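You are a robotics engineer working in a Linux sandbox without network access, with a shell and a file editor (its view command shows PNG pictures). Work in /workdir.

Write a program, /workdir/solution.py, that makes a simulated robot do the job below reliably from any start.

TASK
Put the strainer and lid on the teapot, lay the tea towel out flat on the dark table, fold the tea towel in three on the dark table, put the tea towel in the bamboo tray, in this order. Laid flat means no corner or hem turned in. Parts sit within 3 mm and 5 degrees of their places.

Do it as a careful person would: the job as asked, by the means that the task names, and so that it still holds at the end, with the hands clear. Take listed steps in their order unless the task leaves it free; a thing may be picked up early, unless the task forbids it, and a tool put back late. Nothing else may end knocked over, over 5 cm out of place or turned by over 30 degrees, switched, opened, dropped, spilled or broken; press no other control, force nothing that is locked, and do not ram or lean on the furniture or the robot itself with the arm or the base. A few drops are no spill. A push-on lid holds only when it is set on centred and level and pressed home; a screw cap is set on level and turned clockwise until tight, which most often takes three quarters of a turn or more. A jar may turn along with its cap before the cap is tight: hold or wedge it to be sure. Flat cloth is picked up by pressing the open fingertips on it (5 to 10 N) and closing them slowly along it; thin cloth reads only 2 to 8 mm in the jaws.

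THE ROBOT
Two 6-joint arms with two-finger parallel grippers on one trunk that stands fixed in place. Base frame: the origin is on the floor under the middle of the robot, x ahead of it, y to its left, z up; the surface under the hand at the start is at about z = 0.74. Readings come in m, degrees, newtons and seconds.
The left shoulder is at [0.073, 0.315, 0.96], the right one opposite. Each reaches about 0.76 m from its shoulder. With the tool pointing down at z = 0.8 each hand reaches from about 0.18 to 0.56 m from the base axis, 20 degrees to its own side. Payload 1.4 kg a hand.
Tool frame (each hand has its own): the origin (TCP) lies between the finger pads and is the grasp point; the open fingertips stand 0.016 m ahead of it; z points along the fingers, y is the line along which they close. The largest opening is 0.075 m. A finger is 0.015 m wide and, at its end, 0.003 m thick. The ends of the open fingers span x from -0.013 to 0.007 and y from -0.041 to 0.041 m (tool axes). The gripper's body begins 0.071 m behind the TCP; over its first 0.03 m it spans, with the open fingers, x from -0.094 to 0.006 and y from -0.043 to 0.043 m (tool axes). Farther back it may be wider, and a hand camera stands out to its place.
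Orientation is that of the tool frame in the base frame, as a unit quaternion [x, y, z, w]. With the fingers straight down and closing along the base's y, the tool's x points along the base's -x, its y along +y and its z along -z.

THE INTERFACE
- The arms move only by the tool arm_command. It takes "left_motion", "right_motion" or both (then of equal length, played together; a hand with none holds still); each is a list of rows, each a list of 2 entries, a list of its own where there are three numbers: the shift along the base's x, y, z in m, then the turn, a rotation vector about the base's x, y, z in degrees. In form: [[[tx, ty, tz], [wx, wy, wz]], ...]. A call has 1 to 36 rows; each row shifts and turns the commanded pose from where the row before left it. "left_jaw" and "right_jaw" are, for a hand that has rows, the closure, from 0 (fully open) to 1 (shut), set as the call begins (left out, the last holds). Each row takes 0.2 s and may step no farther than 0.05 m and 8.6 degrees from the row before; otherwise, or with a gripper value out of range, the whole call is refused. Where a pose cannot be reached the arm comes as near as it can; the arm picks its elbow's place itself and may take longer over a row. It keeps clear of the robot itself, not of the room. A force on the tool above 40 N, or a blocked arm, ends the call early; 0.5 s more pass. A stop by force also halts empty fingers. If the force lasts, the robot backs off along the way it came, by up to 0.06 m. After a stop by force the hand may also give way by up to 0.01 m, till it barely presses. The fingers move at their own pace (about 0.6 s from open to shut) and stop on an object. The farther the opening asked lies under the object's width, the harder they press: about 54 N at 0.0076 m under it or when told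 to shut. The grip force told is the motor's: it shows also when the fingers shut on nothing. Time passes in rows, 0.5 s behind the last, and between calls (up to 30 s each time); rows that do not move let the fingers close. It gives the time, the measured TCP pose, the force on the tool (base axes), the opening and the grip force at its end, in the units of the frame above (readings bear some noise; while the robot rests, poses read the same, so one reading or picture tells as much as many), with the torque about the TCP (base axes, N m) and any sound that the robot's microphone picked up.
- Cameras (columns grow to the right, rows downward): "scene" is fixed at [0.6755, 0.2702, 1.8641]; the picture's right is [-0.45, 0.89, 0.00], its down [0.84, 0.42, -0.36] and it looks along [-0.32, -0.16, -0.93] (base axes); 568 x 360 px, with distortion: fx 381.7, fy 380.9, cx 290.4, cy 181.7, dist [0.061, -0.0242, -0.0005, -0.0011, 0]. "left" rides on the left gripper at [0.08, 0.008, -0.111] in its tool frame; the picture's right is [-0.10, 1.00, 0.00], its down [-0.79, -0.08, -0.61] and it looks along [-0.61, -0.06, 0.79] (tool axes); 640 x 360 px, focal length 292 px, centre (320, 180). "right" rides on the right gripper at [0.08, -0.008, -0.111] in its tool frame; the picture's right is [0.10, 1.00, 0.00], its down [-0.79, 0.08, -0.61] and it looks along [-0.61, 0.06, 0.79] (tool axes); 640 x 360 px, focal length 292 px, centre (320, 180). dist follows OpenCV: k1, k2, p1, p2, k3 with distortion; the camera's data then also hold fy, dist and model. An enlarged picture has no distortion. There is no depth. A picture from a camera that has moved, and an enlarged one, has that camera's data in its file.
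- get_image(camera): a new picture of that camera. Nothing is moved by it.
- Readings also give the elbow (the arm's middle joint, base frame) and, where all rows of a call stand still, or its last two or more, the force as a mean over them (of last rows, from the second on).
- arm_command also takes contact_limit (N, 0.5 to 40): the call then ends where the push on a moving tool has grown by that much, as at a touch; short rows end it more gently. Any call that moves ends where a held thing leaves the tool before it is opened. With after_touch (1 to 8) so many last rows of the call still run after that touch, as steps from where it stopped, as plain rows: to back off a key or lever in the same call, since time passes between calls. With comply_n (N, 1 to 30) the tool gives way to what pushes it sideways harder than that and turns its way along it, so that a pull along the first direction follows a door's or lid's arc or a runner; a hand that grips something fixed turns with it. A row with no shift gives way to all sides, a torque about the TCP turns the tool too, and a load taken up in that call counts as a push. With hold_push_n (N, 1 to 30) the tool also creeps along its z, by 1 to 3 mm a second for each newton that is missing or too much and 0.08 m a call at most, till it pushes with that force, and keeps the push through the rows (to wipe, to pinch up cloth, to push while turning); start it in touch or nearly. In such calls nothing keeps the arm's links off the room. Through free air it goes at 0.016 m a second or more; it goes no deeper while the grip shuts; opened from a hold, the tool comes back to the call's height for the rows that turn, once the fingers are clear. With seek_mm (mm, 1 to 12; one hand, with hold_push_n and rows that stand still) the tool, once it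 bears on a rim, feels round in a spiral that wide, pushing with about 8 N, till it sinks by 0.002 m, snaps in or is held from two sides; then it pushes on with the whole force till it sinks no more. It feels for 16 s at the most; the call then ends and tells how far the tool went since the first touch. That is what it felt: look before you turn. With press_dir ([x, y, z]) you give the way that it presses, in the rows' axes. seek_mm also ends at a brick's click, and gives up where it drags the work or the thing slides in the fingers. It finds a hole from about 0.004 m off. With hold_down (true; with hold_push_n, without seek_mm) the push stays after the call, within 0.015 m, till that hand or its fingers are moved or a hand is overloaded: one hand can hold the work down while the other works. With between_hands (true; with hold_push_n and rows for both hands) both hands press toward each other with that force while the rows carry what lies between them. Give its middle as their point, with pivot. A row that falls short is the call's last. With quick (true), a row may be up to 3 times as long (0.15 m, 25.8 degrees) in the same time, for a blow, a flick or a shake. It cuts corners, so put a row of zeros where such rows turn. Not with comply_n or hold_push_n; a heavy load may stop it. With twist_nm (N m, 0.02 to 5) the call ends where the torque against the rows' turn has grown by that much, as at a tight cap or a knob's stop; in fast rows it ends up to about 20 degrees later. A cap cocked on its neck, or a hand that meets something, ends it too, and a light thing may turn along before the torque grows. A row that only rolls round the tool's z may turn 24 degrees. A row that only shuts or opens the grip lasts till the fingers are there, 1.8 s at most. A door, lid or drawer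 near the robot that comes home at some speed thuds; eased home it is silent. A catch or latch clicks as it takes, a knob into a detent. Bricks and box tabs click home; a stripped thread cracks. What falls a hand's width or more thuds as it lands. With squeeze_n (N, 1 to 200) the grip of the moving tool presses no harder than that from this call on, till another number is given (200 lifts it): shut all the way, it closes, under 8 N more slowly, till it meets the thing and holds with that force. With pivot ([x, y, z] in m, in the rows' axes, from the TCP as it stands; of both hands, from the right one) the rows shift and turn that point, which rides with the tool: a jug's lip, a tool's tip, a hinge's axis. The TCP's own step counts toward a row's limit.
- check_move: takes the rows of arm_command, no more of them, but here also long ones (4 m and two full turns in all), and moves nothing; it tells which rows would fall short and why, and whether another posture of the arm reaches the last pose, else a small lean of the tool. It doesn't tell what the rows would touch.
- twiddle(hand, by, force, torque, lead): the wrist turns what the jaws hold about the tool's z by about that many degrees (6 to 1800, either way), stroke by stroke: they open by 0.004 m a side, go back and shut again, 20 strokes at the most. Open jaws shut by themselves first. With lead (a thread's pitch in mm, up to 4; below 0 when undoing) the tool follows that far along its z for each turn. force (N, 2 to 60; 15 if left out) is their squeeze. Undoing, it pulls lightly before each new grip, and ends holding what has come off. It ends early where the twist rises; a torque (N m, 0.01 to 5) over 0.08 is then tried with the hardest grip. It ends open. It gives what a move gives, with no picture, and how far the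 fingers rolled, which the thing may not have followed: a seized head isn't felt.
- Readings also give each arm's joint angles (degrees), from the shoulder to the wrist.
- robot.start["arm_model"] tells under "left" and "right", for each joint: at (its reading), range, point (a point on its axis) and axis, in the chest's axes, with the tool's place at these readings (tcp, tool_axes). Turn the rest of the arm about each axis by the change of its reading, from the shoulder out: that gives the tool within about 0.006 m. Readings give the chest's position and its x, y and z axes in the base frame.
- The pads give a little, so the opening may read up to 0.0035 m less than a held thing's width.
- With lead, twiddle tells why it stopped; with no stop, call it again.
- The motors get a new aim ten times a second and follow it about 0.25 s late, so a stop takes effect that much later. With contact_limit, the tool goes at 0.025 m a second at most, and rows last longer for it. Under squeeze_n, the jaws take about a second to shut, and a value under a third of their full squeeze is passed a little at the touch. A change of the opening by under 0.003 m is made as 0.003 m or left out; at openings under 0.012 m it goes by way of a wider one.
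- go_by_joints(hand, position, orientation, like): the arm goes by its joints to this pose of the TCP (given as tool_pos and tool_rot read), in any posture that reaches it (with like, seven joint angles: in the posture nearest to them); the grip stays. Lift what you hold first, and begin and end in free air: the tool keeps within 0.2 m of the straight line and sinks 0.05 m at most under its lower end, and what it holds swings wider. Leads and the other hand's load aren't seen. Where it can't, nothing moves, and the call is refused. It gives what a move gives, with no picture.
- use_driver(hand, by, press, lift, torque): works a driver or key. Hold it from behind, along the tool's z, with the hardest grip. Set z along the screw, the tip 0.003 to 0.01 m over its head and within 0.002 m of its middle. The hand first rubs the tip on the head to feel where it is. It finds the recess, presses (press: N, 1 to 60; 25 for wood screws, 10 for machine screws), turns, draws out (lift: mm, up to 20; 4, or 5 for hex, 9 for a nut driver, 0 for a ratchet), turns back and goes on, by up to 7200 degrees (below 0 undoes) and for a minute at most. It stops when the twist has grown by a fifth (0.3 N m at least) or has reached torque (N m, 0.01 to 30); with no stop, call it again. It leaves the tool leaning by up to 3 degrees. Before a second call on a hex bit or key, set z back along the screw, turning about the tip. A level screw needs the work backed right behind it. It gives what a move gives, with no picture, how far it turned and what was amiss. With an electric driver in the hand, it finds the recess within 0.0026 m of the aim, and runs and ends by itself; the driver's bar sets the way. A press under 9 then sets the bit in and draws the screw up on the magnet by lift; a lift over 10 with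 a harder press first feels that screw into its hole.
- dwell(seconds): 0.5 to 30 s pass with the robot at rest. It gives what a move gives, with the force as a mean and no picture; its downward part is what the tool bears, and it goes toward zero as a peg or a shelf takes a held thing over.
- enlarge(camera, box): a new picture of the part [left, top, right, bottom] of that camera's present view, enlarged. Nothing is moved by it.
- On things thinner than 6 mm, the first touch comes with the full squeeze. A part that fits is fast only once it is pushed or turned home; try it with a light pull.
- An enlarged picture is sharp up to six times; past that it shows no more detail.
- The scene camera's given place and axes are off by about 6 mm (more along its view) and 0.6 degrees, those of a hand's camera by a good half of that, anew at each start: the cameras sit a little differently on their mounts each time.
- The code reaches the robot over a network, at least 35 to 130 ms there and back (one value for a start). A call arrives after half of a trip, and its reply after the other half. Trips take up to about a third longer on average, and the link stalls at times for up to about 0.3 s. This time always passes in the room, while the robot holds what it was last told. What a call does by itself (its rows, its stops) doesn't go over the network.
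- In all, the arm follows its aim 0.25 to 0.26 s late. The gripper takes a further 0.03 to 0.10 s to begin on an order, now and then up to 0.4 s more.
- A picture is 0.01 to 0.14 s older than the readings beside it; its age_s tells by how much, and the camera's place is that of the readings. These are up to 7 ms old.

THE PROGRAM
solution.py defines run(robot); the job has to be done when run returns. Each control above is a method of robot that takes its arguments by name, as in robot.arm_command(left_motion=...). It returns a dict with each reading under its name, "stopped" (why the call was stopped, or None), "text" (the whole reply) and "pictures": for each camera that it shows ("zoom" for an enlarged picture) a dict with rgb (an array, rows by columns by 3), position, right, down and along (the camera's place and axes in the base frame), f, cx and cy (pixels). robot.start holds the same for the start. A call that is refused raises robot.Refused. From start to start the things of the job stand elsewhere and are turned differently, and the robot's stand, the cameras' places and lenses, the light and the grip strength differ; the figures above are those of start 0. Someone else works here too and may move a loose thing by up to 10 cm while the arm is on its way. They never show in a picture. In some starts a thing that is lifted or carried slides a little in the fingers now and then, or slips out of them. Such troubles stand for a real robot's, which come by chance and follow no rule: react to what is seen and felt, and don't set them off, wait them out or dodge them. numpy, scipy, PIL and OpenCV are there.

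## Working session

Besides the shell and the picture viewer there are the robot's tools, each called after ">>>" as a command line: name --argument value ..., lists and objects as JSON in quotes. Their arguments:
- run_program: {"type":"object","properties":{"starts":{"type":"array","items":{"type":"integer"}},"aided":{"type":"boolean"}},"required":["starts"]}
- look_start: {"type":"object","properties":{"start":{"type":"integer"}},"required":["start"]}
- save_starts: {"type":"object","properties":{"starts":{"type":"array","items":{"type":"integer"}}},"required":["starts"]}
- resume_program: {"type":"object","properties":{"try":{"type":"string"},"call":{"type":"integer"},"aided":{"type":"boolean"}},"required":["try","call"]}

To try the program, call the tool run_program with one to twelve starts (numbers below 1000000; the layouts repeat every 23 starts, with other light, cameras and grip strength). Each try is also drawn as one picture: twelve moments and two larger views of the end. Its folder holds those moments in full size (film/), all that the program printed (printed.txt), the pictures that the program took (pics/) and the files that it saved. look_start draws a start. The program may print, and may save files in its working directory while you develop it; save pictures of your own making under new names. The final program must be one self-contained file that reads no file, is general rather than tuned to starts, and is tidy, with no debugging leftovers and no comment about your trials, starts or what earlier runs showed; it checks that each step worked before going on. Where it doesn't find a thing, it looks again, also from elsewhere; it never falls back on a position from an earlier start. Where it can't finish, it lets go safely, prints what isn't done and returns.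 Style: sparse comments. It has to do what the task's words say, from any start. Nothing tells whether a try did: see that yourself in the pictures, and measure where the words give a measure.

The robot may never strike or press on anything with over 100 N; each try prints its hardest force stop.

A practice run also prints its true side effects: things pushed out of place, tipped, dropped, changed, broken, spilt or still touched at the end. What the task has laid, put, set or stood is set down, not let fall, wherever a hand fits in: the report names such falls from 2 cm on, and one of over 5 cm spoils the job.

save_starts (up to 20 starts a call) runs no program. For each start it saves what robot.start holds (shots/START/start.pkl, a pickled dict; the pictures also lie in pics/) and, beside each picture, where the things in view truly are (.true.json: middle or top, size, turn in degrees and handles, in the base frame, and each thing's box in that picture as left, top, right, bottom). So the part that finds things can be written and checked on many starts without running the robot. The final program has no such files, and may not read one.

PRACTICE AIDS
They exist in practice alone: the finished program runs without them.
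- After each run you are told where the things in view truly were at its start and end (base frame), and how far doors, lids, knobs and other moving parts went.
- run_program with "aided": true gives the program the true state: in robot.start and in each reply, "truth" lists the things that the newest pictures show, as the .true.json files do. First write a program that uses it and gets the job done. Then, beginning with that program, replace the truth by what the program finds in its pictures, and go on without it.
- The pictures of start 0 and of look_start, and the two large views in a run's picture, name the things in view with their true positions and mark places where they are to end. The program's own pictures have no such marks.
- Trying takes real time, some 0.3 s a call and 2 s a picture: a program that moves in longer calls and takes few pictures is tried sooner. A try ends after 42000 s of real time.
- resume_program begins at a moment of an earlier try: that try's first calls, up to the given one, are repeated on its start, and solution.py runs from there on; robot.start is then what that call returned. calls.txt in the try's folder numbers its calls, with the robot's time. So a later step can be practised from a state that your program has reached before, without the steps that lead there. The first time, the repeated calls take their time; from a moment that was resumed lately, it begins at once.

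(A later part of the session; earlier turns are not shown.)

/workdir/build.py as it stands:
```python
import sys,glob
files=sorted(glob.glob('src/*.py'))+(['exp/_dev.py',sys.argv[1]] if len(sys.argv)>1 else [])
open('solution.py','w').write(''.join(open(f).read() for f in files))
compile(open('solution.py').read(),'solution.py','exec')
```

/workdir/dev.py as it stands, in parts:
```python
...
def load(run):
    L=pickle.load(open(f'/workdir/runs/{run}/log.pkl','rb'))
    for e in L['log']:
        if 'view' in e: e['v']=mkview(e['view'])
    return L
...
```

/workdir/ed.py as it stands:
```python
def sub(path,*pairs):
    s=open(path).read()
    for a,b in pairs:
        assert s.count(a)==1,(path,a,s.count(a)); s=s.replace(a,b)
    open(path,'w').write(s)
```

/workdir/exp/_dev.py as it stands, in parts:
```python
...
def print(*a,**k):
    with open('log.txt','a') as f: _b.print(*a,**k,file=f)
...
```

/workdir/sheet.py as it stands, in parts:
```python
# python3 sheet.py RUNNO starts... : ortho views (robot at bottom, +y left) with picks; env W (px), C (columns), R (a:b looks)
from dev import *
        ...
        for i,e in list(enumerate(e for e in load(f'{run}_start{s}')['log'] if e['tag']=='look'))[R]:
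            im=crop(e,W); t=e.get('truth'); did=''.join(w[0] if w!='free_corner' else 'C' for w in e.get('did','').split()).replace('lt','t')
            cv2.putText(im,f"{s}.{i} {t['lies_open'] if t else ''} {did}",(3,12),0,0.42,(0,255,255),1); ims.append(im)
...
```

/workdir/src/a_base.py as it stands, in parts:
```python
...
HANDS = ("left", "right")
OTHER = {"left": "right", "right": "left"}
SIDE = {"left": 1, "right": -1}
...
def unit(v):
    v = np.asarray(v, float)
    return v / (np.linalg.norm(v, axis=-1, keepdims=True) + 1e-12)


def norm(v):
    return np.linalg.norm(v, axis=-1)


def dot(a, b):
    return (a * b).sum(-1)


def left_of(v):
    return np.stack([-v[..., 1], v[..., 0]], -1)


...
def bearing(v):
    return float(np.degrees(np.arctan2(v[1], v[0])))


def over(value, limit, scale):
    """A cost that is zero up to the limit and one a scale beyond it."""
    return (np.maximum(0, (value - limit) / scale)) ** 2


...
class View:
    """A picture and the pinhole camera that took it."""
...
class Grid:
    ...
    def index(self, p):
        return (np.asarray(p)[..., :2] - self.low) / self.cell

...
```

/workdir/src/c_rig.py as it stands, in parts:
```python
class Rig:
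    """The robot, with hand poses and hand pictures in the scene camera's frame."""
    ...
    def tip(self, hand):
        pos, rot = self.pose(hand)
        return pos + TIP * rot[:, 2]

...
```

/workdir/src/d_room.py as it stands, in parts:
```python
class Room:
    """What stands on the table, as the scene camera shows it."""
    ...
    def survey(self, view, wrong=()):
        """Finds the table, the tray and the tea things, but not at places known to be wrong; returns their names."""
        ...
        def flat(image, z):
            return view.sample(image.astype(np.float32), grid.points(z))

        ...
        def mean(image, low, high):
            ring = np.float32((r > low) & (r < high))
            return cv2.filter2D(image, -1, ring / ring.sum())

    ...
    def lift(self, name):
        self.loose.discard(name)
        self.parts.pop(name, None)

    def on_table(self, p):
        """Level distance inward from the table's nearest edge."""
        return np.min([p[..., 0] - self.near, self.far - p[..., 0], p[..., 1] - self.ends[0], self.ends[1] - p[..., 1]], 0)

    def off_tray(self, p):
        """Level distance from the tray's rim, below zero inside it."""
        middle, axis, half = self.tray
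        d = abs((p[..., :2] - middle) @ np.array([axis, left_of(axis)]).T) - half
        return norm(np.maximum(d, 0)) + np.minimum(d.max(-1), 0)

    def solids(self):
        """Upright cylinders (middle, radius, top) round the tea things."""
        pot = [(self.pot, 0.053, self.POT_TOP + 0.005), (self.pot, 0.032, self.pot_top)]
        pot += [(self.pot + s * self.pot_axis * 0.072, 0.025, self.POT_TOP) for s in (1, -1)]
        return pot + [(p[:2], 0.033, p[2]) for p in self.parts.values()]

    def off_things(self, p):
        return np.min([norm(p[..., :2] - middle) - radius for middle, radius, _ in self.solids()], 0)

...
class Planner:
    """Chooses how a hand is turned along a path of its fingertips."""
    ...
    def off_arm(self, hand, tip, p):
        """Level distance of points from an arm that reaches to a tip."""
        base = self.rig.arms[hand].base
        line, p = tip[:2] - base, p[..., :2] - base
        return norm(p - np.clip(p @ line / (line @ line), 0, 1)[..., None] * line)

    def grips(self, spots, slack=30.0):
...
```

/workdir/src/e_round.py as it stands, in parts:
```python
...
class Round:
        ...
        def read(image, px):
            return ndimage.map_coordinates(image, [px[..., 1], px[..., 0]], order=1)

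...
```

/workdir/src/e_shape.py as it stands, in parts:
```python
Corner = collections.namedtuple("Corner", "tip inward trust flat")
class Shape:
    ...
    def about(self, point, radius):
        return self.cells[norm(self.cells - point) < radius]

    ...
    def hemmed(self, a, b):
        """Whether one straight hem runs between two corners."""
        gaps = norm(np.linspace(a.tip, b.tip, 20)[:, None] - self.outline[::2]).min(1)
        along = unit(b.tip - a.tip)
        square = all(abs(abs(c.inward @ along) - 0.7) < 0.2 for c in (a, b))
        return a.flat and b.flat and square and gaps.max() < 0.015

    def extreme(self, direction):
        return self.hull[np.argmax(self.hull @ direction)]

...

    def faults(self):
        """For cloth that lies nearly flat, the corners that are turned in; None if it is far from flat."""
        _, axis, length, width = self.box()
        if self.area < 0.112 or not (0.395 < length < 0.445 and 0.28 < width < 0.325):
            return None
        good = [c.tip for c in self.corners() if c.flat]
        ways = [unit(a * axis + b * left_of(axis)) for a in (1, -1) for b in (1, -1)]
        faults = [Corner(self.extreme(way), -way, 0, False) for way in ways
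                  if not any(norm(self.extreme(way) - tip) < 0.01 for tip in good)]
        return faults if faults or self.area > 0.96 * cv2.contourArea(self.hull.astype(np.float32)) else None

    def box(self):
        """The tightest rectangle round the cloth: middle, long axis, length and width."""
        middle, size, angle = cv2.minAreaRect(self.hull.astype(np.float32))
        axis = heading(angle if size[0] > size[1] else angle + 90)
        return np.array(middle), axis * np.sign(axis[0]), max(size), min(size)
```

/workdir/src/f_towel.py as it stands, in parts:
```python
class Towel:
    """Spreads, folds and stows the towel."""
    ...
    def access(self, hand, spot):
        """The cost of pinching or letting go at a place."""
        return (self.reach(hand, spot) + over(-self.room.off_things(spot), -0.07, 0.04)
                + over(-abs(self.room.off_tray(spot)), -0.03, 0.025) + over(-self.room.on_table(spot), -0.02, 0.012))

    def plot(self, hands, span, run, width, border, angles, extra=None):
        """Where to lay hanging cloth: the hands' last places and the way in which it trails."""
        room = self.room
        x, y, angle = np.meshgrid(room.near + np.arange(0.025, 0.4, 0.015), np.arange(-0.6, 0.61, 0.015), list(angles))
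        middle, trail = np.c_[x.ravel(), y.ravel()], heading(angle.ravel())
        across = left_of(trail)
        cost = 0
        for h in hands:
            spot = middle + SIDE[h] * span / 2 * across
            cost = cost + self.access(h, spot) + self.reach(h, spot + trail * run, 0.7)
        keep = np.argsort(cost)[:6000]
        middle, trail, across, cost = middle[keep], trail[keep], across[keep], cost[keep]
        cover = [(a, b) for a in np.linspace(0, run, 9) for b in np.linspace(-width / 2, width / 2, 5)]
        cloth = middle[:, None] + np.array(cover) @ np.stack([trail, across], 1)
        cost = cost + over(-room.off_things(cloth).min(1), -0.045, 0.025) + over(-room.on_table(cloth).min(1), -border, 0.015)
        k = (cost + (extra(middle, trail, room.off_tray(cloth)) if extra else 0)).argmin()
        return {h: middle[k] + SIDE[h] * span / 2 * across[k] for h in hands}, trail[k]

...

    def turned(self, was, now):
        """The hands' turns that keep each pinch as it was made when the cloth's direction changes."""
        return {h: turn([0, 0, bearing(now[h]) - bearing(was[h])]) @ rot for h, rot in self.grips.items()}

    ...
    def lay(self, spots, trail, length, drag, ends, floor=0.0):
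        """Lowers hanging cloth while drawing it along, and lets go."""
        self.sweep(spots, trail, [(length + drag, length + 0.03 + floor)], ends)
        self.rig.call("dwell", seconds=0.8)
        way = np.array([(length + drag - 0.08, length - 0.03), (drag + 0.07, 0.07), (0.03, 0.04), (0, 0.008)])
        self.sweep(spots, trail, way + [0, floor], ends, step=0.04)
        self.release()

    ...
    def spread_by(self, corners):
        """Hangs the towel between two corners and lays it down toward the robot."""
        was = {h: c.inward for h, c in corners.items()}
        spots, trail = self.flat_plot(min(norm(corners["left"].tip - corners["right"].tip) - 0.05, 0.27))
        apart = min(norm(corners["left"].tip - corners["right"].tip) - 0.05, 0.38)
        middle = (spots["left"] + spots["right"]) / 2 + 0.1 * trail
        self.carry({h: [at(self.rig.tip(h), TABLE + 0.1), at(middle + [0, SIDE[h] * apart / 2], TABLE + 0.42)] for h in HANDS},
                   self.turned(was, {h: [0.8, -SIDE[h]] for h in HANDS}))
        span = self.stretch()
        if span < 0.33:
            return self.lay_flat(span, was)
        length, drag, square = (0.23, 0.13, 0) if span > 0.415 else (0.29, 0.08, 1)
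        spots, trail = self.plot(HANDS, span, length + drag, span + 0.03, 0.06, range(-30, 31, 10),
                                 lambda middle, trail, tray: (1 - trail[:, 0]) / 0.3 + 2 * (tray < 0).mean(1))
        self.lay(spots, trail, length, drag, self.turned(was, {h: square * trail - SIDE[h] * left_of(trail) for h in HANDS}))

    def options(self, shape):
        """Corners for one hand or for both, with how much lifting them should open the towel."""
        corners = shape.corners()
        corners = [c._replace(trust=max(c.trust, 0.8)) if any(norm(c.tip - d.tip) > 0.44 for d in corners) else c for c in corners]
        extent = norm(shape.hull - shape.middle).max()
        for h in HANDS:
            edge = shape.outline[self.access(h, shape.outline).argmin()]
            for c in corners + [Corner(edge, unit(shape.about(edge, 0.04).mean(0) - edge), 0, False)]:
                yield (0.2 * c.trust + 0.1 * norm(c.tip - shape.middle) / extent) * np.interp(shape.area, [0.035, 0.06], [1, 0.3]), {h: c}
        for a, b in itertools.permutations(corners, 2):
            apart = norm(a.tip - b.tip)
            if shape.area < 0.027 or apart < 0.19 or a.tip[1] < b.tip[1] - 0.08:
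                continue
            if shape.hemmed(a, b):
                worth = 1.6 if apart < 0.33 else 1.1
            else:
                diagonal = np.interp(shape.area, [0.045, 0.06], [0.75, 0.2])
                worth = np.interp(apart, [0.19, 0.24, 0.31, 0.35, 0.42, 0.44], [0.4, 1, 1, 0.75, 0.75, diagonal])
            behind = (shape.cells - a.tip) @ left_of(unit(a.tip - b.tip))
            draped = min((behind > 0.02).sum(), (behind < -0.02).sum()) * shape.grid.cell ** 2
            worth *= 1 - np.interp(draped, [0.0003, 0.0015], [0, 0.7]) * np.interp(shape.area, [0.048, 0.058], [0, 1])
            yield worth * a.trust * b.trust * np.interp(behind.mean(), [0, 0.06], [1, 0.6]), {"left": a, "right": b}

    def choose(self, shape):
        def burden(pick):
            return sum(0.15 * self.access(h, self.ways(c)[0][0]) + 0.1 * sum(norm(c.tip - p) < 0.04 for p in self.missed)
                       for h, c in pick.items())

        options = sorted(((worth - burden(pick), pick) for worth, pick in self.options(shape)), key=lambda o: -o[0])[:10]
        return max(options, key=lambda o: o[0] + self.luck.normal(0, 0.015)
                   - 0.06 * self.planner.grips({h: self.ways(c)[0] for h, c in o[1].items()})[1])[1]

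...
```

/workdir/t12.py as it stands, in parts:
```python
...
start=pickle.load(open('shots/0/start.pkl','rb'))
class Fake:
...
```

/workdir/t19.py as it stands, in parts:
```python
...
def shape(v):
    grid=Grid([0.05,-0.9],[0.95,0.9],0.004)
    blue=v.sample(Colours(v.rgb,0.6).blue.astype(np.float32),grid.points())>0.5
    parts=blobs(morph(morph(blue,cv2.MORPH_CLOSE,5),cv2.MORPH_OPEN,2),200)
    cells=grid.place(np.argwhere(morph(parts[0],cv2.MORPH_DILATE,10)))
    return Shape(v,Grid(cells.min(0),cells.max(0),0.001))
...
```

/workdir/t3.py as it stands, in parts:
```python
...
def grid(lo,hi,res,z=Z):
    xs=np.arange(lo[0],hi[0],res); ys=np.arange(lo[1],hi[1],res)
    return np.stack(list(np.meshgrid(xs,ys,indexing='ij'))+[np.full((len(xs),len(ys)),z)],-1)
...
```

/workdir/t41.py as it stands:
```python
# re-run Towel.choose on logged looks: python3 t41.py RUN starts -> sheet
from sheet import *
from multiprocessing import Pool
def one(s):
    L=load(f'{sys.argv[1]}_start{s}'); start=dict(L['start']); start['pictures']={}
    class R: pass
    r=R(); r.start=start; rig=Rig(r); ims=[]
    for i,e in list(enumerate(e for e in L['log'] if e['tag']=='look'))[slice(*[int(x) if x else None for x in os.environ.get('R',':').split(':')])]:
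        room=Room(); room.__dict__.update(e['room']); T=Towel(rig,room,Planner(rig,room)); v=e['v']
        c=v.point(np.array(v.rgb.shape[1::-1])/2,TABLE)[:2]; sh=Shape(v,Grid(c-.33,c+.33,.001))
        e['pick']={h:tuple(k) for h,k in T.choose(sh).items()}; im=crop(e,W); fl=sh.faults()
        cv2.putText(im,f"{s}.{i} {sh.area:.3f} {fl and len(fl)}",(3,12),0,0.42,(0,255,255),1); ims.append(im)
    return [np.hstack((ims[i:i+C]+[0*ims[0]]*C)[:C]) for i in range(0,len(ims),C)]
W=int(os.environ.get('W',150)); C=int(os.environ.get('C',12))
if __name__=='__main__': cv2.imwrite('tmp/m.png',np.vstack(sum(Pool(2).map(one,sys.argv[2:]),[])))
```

View /workdir/tmp/m.png

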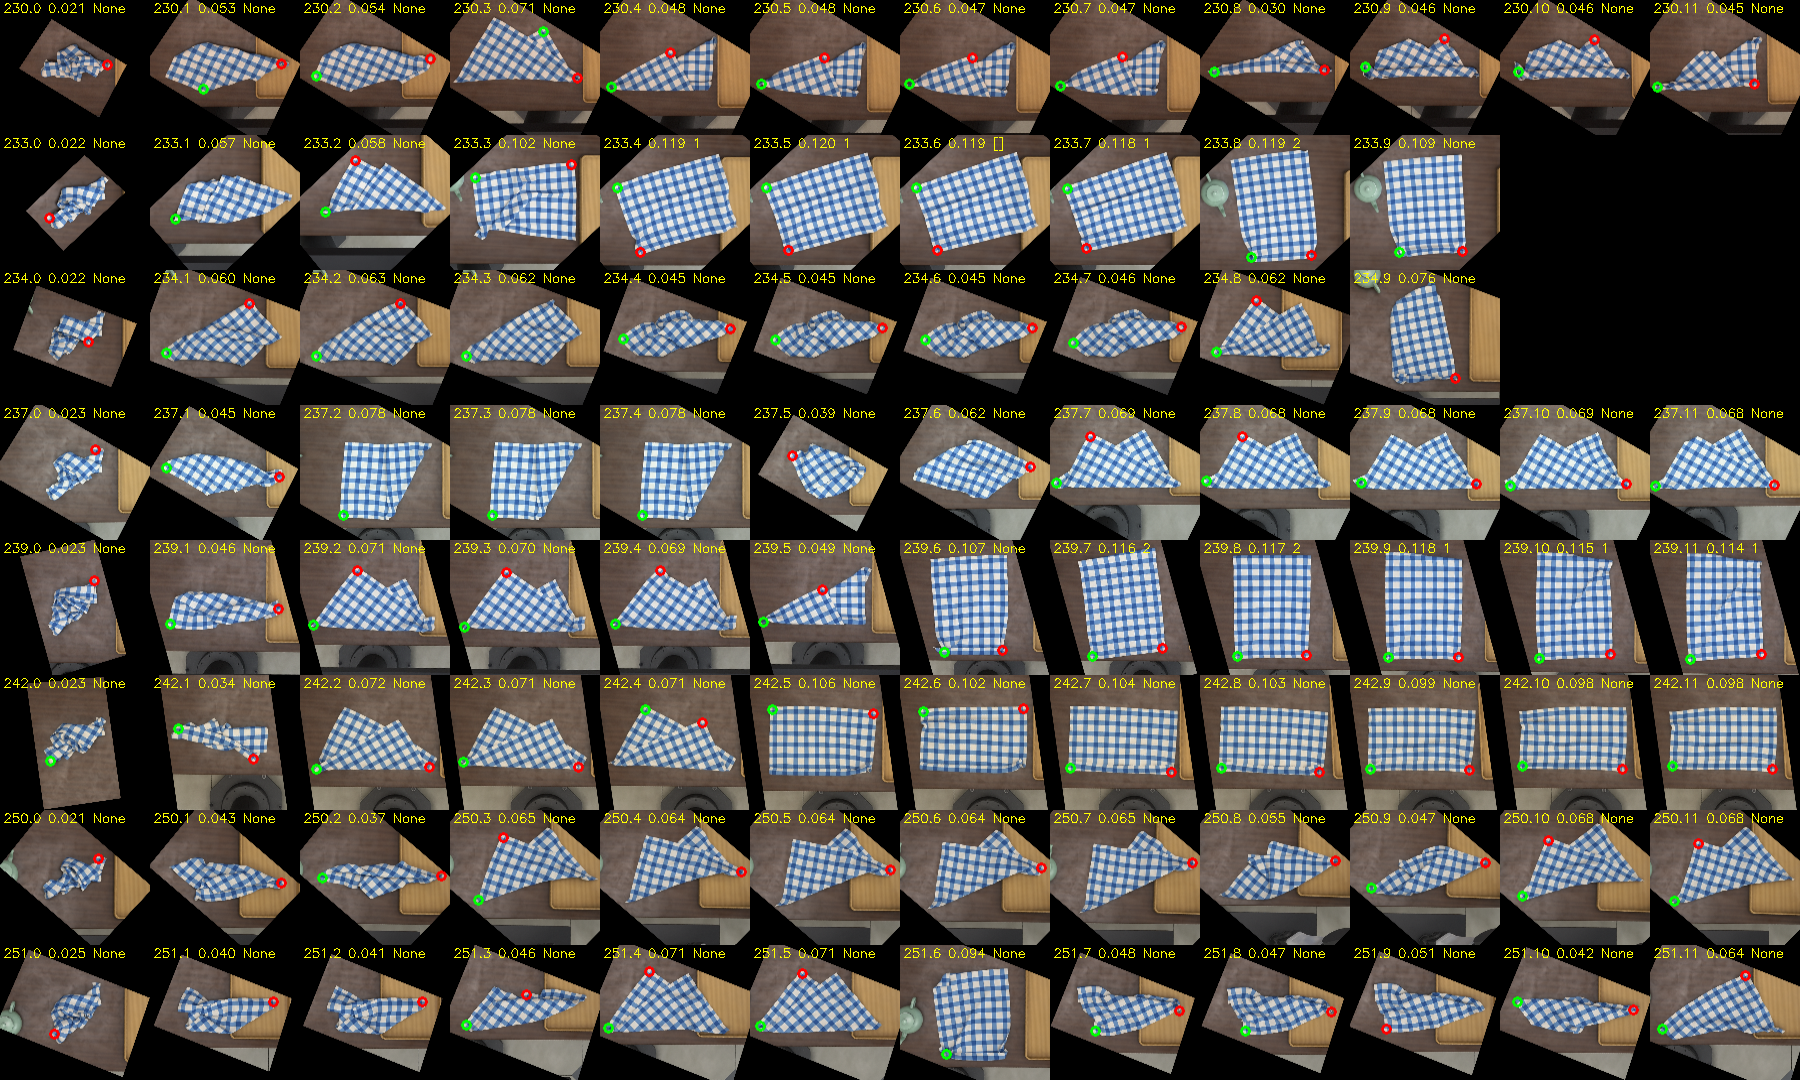

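```bash
cd /workdir && python3 - <<'E'
from ed import sub
sub('src/d_room.py',
('''        line, p = tip[:2] - base, p[..., :2] - base
        return norm(p - np.clip(p @ line / (line @ line), 0, 1)[..., None] * line)
''','''        line, p = tip[..., :2] - base, p[..., :2] - base
        return norm(p - np.clip(dot(p, line) / dot(line, line), 0, 1)[..., None] * line)
'''))
s=open('src/f_towel.py').read()
a=s.index('    def options(self, shape):'); b=s.index('    def choose(')
s=s[:a]+'''    def options(self, shape):
        """Corners for one hand or for both, with how much lifting them should open the towel."""
        corners = shape.corners()
        corners = [c._replace(trust=max(c.trust, 0.8)) if any(norm(c.tip - d.tip) > 0.44 for d in corners) else c for c in corners]
        if shape.area > 0.085:
            corners = [c for c in corners if c.trust > 0.6]
            corners += [c for c in shape.box_corners() if all(norm(c.tip - d.tip) > 0.03 for d in corners)]
        extent = norm(shape.hull - shape.middle).max()
        for h in HANDS:
            edge = shape.outline[self.access(h, shape.outline).argmin()]
            for c in corners + [Corner(edge, unit(shape.about(edge, 0.04).mean(0) - edge), 0, False)]:
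                yield (0.2 * c.trust + 0.1 * norm(c.tip - shape.middle) / extent) * np.interp(shape.area, [0.035, 0.06], [1, 0.3]), {h: c}
        crumpled = np.interp(shape.area, [0.048, 0.058], [1, 0])
        for a, b in itertools.permutations(corners, 2):
            apart = norm(a.tip - b.tip)
            if shape.area < 0.027 or apart < 0.19 or a.tip[1] < b.tip[1] - 0.08:
                continue
            behind = (shape.cells - a.tip) @ left_of(unit(a.tip - b.tip))
            astride = np.interp(min((behind > 0.02).sum(), (behind < -0.02).sum()) * shape.grid.cell ** 2, [0.0003, 0.0015], [0, 1])
            if apart < 0.33:
                worth = np.interp(apart, [0.19, 0.24], [0.4, 1]) * (1.6 if shape.hemmed(a, b) else 1 - 0.7 * astride * (1 - crumpled))
                worth *= np.interp(behind.mean(), [0, 0.06], [1, 0.7])
            elif apart < 0.44:
                worth = 0.1 + 0.65 * max(crumpled, astride * (shape.area < 0.064))
            else:
                worth = 0.2 + 0.5 * max(crumpled, astride)
            yield worth * a.trust * b.trust, {"left": a, "right": b}

'''+s[b:]
open('src/f_towel.py','w').write(s)
sub('src/f_towel.py',
('''        across = left_of(trail)
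        cost = 0
''','''        across = left_of(trail) * np.sign(trail[:, :1])
        cost = 0
'''),
('''        length, drag, square = (0.23, 0.13, 0) if span > 0.415 else (0.29, 0.08, 1)
        spots, trail = self.plot(HANDS, span, length + drag, span + 0.03, 0.06, range(-30, 31, 10),
                                 lambda middle, trail, tray: (1 - trail[:, 0]) / 0.3 + 2 * (tray < 0).mean(1))
        self.lay(spots, trail, length, drag, self.turned(was, {h: square * trail - SIDE[h] * left_of(trail) for h in HANDS}))
''','''        if span < 0.415:
            spots, trail = self.plot(HANDS, span, 0.37, span + 0.03, 0.06, range(-30, 31, 10), lambda *plot: 2 * (plot[2] < 0).mean(1))
            return self.lay(spots, trail, 0.29, 0.08, self.turned(was, {h: trail - SIDE[h] * left_of(trail) for h in HANDS}), 0.025)
        spots, trail = self.diagonal_plot(span)
        self.lay(spots, trail, 0.23, 0.11, self.turned(was, {h: SIDE[h] * left_of(trail) for h in HANDS}))
'''),
('''    def turned(self, was, now):''','''    def diagonal_plot(self, span):
        """The place for laying the towel, doubled along a diagonal, so that a short hem is easy to take next."""
        def extra(middle, trail, tray):
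            onward = []
            for h in HANDS:
                end, peak = (middle - SIDE[h] * a * left_of(trail) + b * trail for a, b in ((span / 2, 0), (span / 2 - 0.15, 0.22)))
                onward.append(self.access(h, end) + self.access(OTHER[h], peak) + over(-self.planner.off_arm(h, end, peak), -0.23, 0.03))
            return np.min(onward, 0) + (tray < 0).mean(1)

        return self.plot(HANDS, span, 0.27, span + 0.03, 0.015, range(140, 221, 10), extra)

    def turned(self, was, now):'''),
('''room.near + np.arange(0.025, 0.4, 0.015)''','''room.near + np.arange(0.025, 0.43, 0.015)'''),
('''        """Hangs the towel between two corners and lays it down toward the robot."""''','''        """Hangs the towel between two corners, feels which they are, and lays it down."""'''))
sub('src/e_shape.py',
('''    def faults(self):
        """For cloth that lies nearly flat, the corners that are turned in; None if it is far from flat."""
        _, axis, length, width = self.box()
''','''    def box_corners(self):
        axis = self.box()[1]
        ways = [unit(a * axis + b * left_of(axis)) for a in (1, -1) for b in (1, -1)]
        return [Corner(self.extreme(way), -way, 0.6, False) for way in ways]

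    def faults(self):
        """For cloth that lies nearly flat, the corners that are turned in; None if it is far from flat."""
        _, _, length, width = self.box()
'''),
('''        ways = [unit(a * axis + b * left_of(axis)) for a in (1, -1) for b in (1, -1)]
        faults = [Corner(self.extreme(way), -way, 0, False) for way in ways
                  if not any(norm(self.extreme(way) - tip) < 0.01 for tip in good)]
''','''        faults = [c for c in self.box_corners() if not any(norm(c.tip - tip) < 0.01 for tip in good)]
'''))
E
cat > t42.py <<'E'
from t12 import *
for n in range(23):
    st=pickle.load(open(f'shots/{n}/start.pkl','rb')); start.update(st)
    rig=Rig(Fake()); room=Room(); room.survey(View(start['pictures']['scene'])); room.lift('lid'); room.lift('strainer')
    T=Towel(rig,room,Planner(rig,room)); s,t=T.diagonal_plot(.44)
    print(n,'near %.2f'%room.near,'pot',room.pot.round(2),'tray',room.tray[0].round(2),s['left'].round(2),s['right'].round(2),round(bearing(t)),[round(float(T.access(h,s[h])),1) for h in HANDS],round(float(room.off_tray(s['right'])),2))
E
python3 t42.py; R=0:12 python3 t41.py 019 230 233 234 237 239 242 250 251
```

```text
0 near 0.20 pot [0.41 0.51] tray [ 0.43 -0.31] [0.6  0.28] [ 0.52 -0.16] 170 [0.3, 0.1] 0.04
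1 near 0.24 pot [0.64 0.13] tray [ 0.47 -0.46] [0.54 0.06] [ 0.54 -0.38] 180 [0.3, 0.1] -0.04
2 near 0.24 pot [0.48 0.33] tray [ 0.46 -0.41] [0.52 0.19] [ 0.6  -0.25] -170 [0.1, 0.3] 0.04
3 near 0.19 pot [0.52 0.14] tray [ 0.41 -0.45] [0.53 0.03] [ 0.53 -0.41] 180 [0.4, 0.1] -0.07
4 near 0.19 pot [0.63 0.16] tray [ 0.41 -0.35] [0.53 0.4 ] [ 0.53 -0.04] 180 [0.1, 0.3] 0.19
5 near 0.21 pot [0.46 0.32] tray [ 0.43 -0.38] [0.51 0.14] [ 0.59 -0.29] -170 [0.1, 0.2] -0.03
6 near 0.19 pot [0.55 0.25] tray [ 0.41 -0.46] [0.53 0.07] [ 0.53 -0.37] 180 [0.2, 0.1] -0.03
7 near 0.29 pot [0.58 0.32] tray [ 0.51 -0.41] [0.57 0.12] [ 0.57 -0.32] 180 [0.3, 0.1] -0.04
8 near 0.30 pot [0.55 0.22] tray [ 0.52 -0.36] [0.58 0.09] [ 0.58 -0.35] 180 [0.7, 0.2] -0.12
9 near 0.24 pot [0.56 0.34] tray [ 0.47 -0.37] [0.53 0.16] [ 0.61 -0.28] -170 [0.1, 0.4] -0.03
10 near 0.19 pot [0.45 0.3 ] tray [ 0.4  -0.46] [0.52 0.16] [ 0.6  -0.28] -170 [0.1, 0.3] 0.07
11 near 0.23 pot [0.39 0.26] tray [ 0.45 -0.3 ] [0.52 0.17] [ 0.59 -0.26] -170 [0.1, 0.2] -0.05
12 near 0.31 pot [0.5 0.4] tray [ 0.53 -0.31] [0.59 0.3 ] [ 0.59 -0.14] 180 [0.2, 0.5] 0.04
13 near 0.25 pot [0.59 0.3 ] tray [ 0.46 -0.3 ] [0.53 0.14] [ 0.61 -0.29] -170 [0.1, 0.4] -0.04
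14 near 0.24 pot [0.56 0.23] tray [ 0.46 -0.4 ] [0.54 0.07] [ 0.54 -0.37] 180 [0.2, 0.1] -0.09
15 near 0.25 pot [0.61 0.08] tray [ 0.46 -0.5 ] [0.53 0.39] [ 0.53 -0.05] 180 [0.1, 0.2] 0.33
16 near 0.20 pot [0.53 0.31] tray [ 0.42 -0.42] [0.52 0.19] [ 0.6  -0.25] -170 [0.1, 0.3] 0.05
17 near 0.28 pot [0.53 0.21] tray [ 0.5  -0.47] [0.56 0.06] [ 0.56 -0.38] 180 [0.5, 0.1] -0.03
18 near 0.30 pot [0.6  0.45] tray [ 0.52 -0.31] [0.58 0.31] [ 0.58 -0.13] 180 [0.2, 0.5] 0.07
19 near 0.19 pot [0.41 0.45] tray [ 0.41 -0.33] [0.6  0.26] [ 0.53 -0.17] 170 [0.4, 0.1] 0.04
20 near 0.20 pot [0.39 0.03] tray [ 0.41 -0.49] [0.6 0.4] [ 0.53 -0.04] 170 [0.5, 0.4] 0.34
21 near 0.30 pot [0.47 0.1 ] tray [ 0.51 -0.46] [0.58 0.15] [ 0.58 -0.29] 180 [0.4, 0.2] 0.05
22 near 0.28 pot [0.56 0.29] tray [ 0.5  -0.42] [0.56 0.12] [ 0.56 -0.32] 180 [0.3, 0.2] -0.03
```

View /workdir/tmp/m.png

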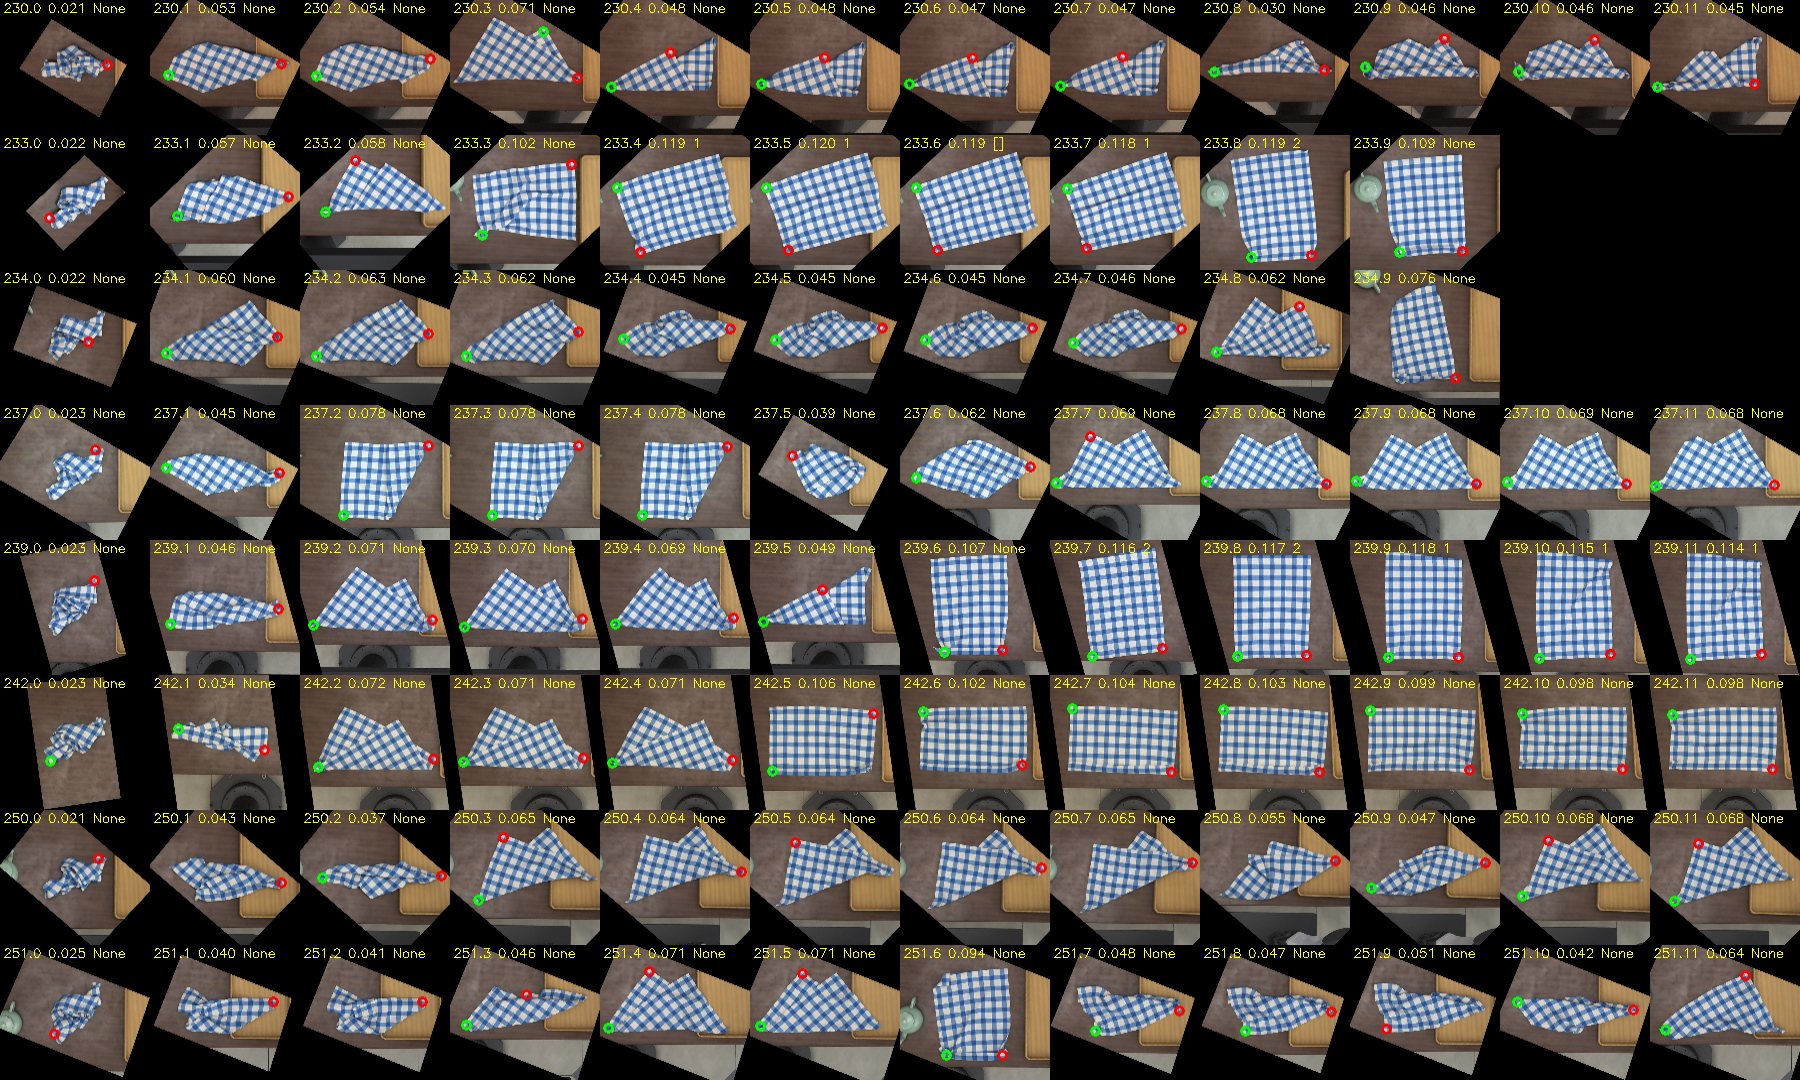

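```bash
cd /workdir && python3 - <<'E'
from ed import sub
sub('src/f_towel.py',
('''        keep = np.argsort(cost)[:6000]
        middle, trail, across, cost = middle[keep], trail[keep], across[keep], cost[keep]
        cover = [(a, b) for a in np.linspace(0, run, 9) for b in np.linspace(-width / 2, width / 2, 5)]
        cloth = middle[:, None] + np.array(cover) @ np.stack([trail, across], 1)
        cost = cost + over(-room.off_things(cloth).min(1), -0.045, 0.025) + over(-room.on_table(cloth).min(1), -border, 0.015)
''','''        for spot, radius, _ in room.solids():
            a, b = dot(spot - middle, trail), dot(spot - middle, across)
            gap = np.hypot(np.maximum(abs(a - run / 2) - run / 2, 0), np.maximum(abs(b) - width / 2, 0)) - radius
            cost = cost + over(-gap, -0.04, 0.025)
        keep = np.argsort(cost)[:6000]
        middle, trail, across, cost = middle[keep], trail[keep], across[keep], cost[keep]
        cover = [(a, b) for a in np.linspace(0, run, 9) for b in np.linspace(-width / 2, width / 2, 5)]
        cloth = middle[:, None] + np.array(cover) @ np.stack([trail, across], 1)
        cost = cost + over(-room.on_table(cloth).min(1), -border, 0.015)
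'''))
E
python3 t42.py | awk 'NR==2||NR==4||NR==5||NR==9||NR==12||NR==16||NR==21||NR==22'; python3 t40.py | cut -c1-100 | awk 'NR==2||NR==4||NR==5||NR==9||NR==12||NR==16||NR==21||NR==22'
```

```text
1 near 0.24 pot [0.64 0.13] tray [ 0.47 -0.46] [0.54 0.06] [ 0.54 -0.38] 180 [0.3, 0.1] -0.04
3 near 0.19 pot [0.52 0.14] tray [ 0.41 -0.45] [0.53 0.03] [ 0.53 -0.41] 180 [0.4, 0.1] -0.07
4 near 0.19 pot [0.63 0.16] tray [ 0.41 -0.35] [0.53 0.03] [ 0.53 -0.41] 180 [0.4, 0.1] -0.05
8 near 0.30 pot [0.55 0.22] tray [ 0.52 -0.36] [0.58 0.09] [ 0.58 -0.35] 180 [0.7, 0.2] -0.12
11 near 0.23 pot [0.39 0.26] tray [ 0.45 -0.3 ] [0.52 0.17] [ 0.59 -0.26] -170 [0.1, 0.2] -0.05
15 near 0.25 pot [0.61 0.08] tray [ 0.46 -0.5 ] [0.53 0.39] [ 0.53 -0.05] 180 [0.1, 0.2] 0.33
20 near 0.20 pot [0.39 0.03] tray [ 0.41 -0.49] [ 0.52 -0.06] [ 0.52 -0.5 ] 180 [1.6, 0.1] -0.08
21 near 0.30 pot [0.47 0.1 ] tray [ 0.51 -0.46] [ 0.58 -0.  ] [ 0.58 -0.44] 180 [2.2, 0.3] -0.1
1 near 0.244 spots [0.299 0.018] [ 0.299 -0.258] 0 far [0.74 0.02 1.16] [ 0.9 -0.4  0.2] end [-0.  -
3 near 0.192 spots [0.262 0.033] [ 0.262 -0.243] 0 far [0.68 0.03 1.16] [ 0.9 -0.4 -0.2] end [ 0.1 -
4 near 0.194 spots [0.294 0.063] [ 0.294 -0.213] 0 far [0.73 0.06 1.16] [ 0.9 -0.4 -0. ] end [-0.1 -
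8 near 0.298 spots [0.338 0.093] [ 0.338 -0.183] 0 far [0.77 0.09 1.16] [ 0.9 -0.4  0.2] end [-0.  -
11 near 0.230 spots [0.285 0.153] [ 0.285 -0.123] 0 far [0.73 0.15 1.16] [ 1.  -0.3 -0. ] end [ 0.1 
15 near 0.246 spots [ 0.286 -0.057] [ 0.286 -0.333] 0 far [ 0.71 -0.06  1.17] [ 0.8 -0.5  0.2] end [
20 near 0.196 spots [ 0.266 -0.057] [ 0.266 -0.333] 0 far [ 0.68 -0.06  1.17] [ 0.8 -0.5 -0. ] end [
21 near 0.296 spots [ 0.326 -0.012] [ 0.346 -0.288] 4 far [0.74 0.02 1.16] [ 0.9 -0.4  0.2] end [-0.
```

```bash
cd /workdir && python3 - <<'E'
from ed import sub
sub('sheet.py',("''.join(w[0] if w!='free_corner' else 'C' for w in","''.join(w[0] if w!='lay_flat' else 'F' for w in"))
E
python3 build.py exp/e16.py && python3 t34.py 9 x 2>&1 | grep -v "truth\|SHUT" | cut -c1-200 | head -30; python3 t34.py 9 2>&1 | grep "!!\|Error\|MISHAP"
```

```text
LOOK 011_start9 24 0.122 [0.428 0.305] [] False False cpu 3
LOOK 015_start9 1 0.11 [0.414 0.334] None False False cpu 3
   fold -> True t 25.600000000000005
LOOK 016_start9 6 0.031 [0.312 0.104] None True False cpu 4
[pinched] t=35.60000000000001  | r: [ 0.35  -0.125  0.718] F=[-0. -1. -0.] w=8.0
[hung] t=38.20000000000001  | r: [ 0.363 -0.068  1.06 ] F=[-0. -1. -0.] w=8.0
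   lay -> None t 45.80000000000002
   stow -> True t 45.80000000000002
LOOK 016_start9 13 0.043 [0.334 0.183] None True True cpu 5
DONE
   !! left 17 [0.518 0.009 0.875] [ 0.34  0.03 -0.94] margin 0.9
   !! right 4 [ 0.253 -0.117  0.741] [ 0.06  0.34 -0.94] margin -0.8
   !! right 2 [ 0.253 -0.117  0.741] [ 0.06  0.34 -0.94] margin -0.8
   !! right 14 [ 0.524 -0.14   0.876] [-0.  0. -1.] margin 1.2
   !! right 11 [ 0.549 -0.429  0.876] [ 0.17 -0.02 -0.98] margin 1.5
IndexError: pop from empty list
```

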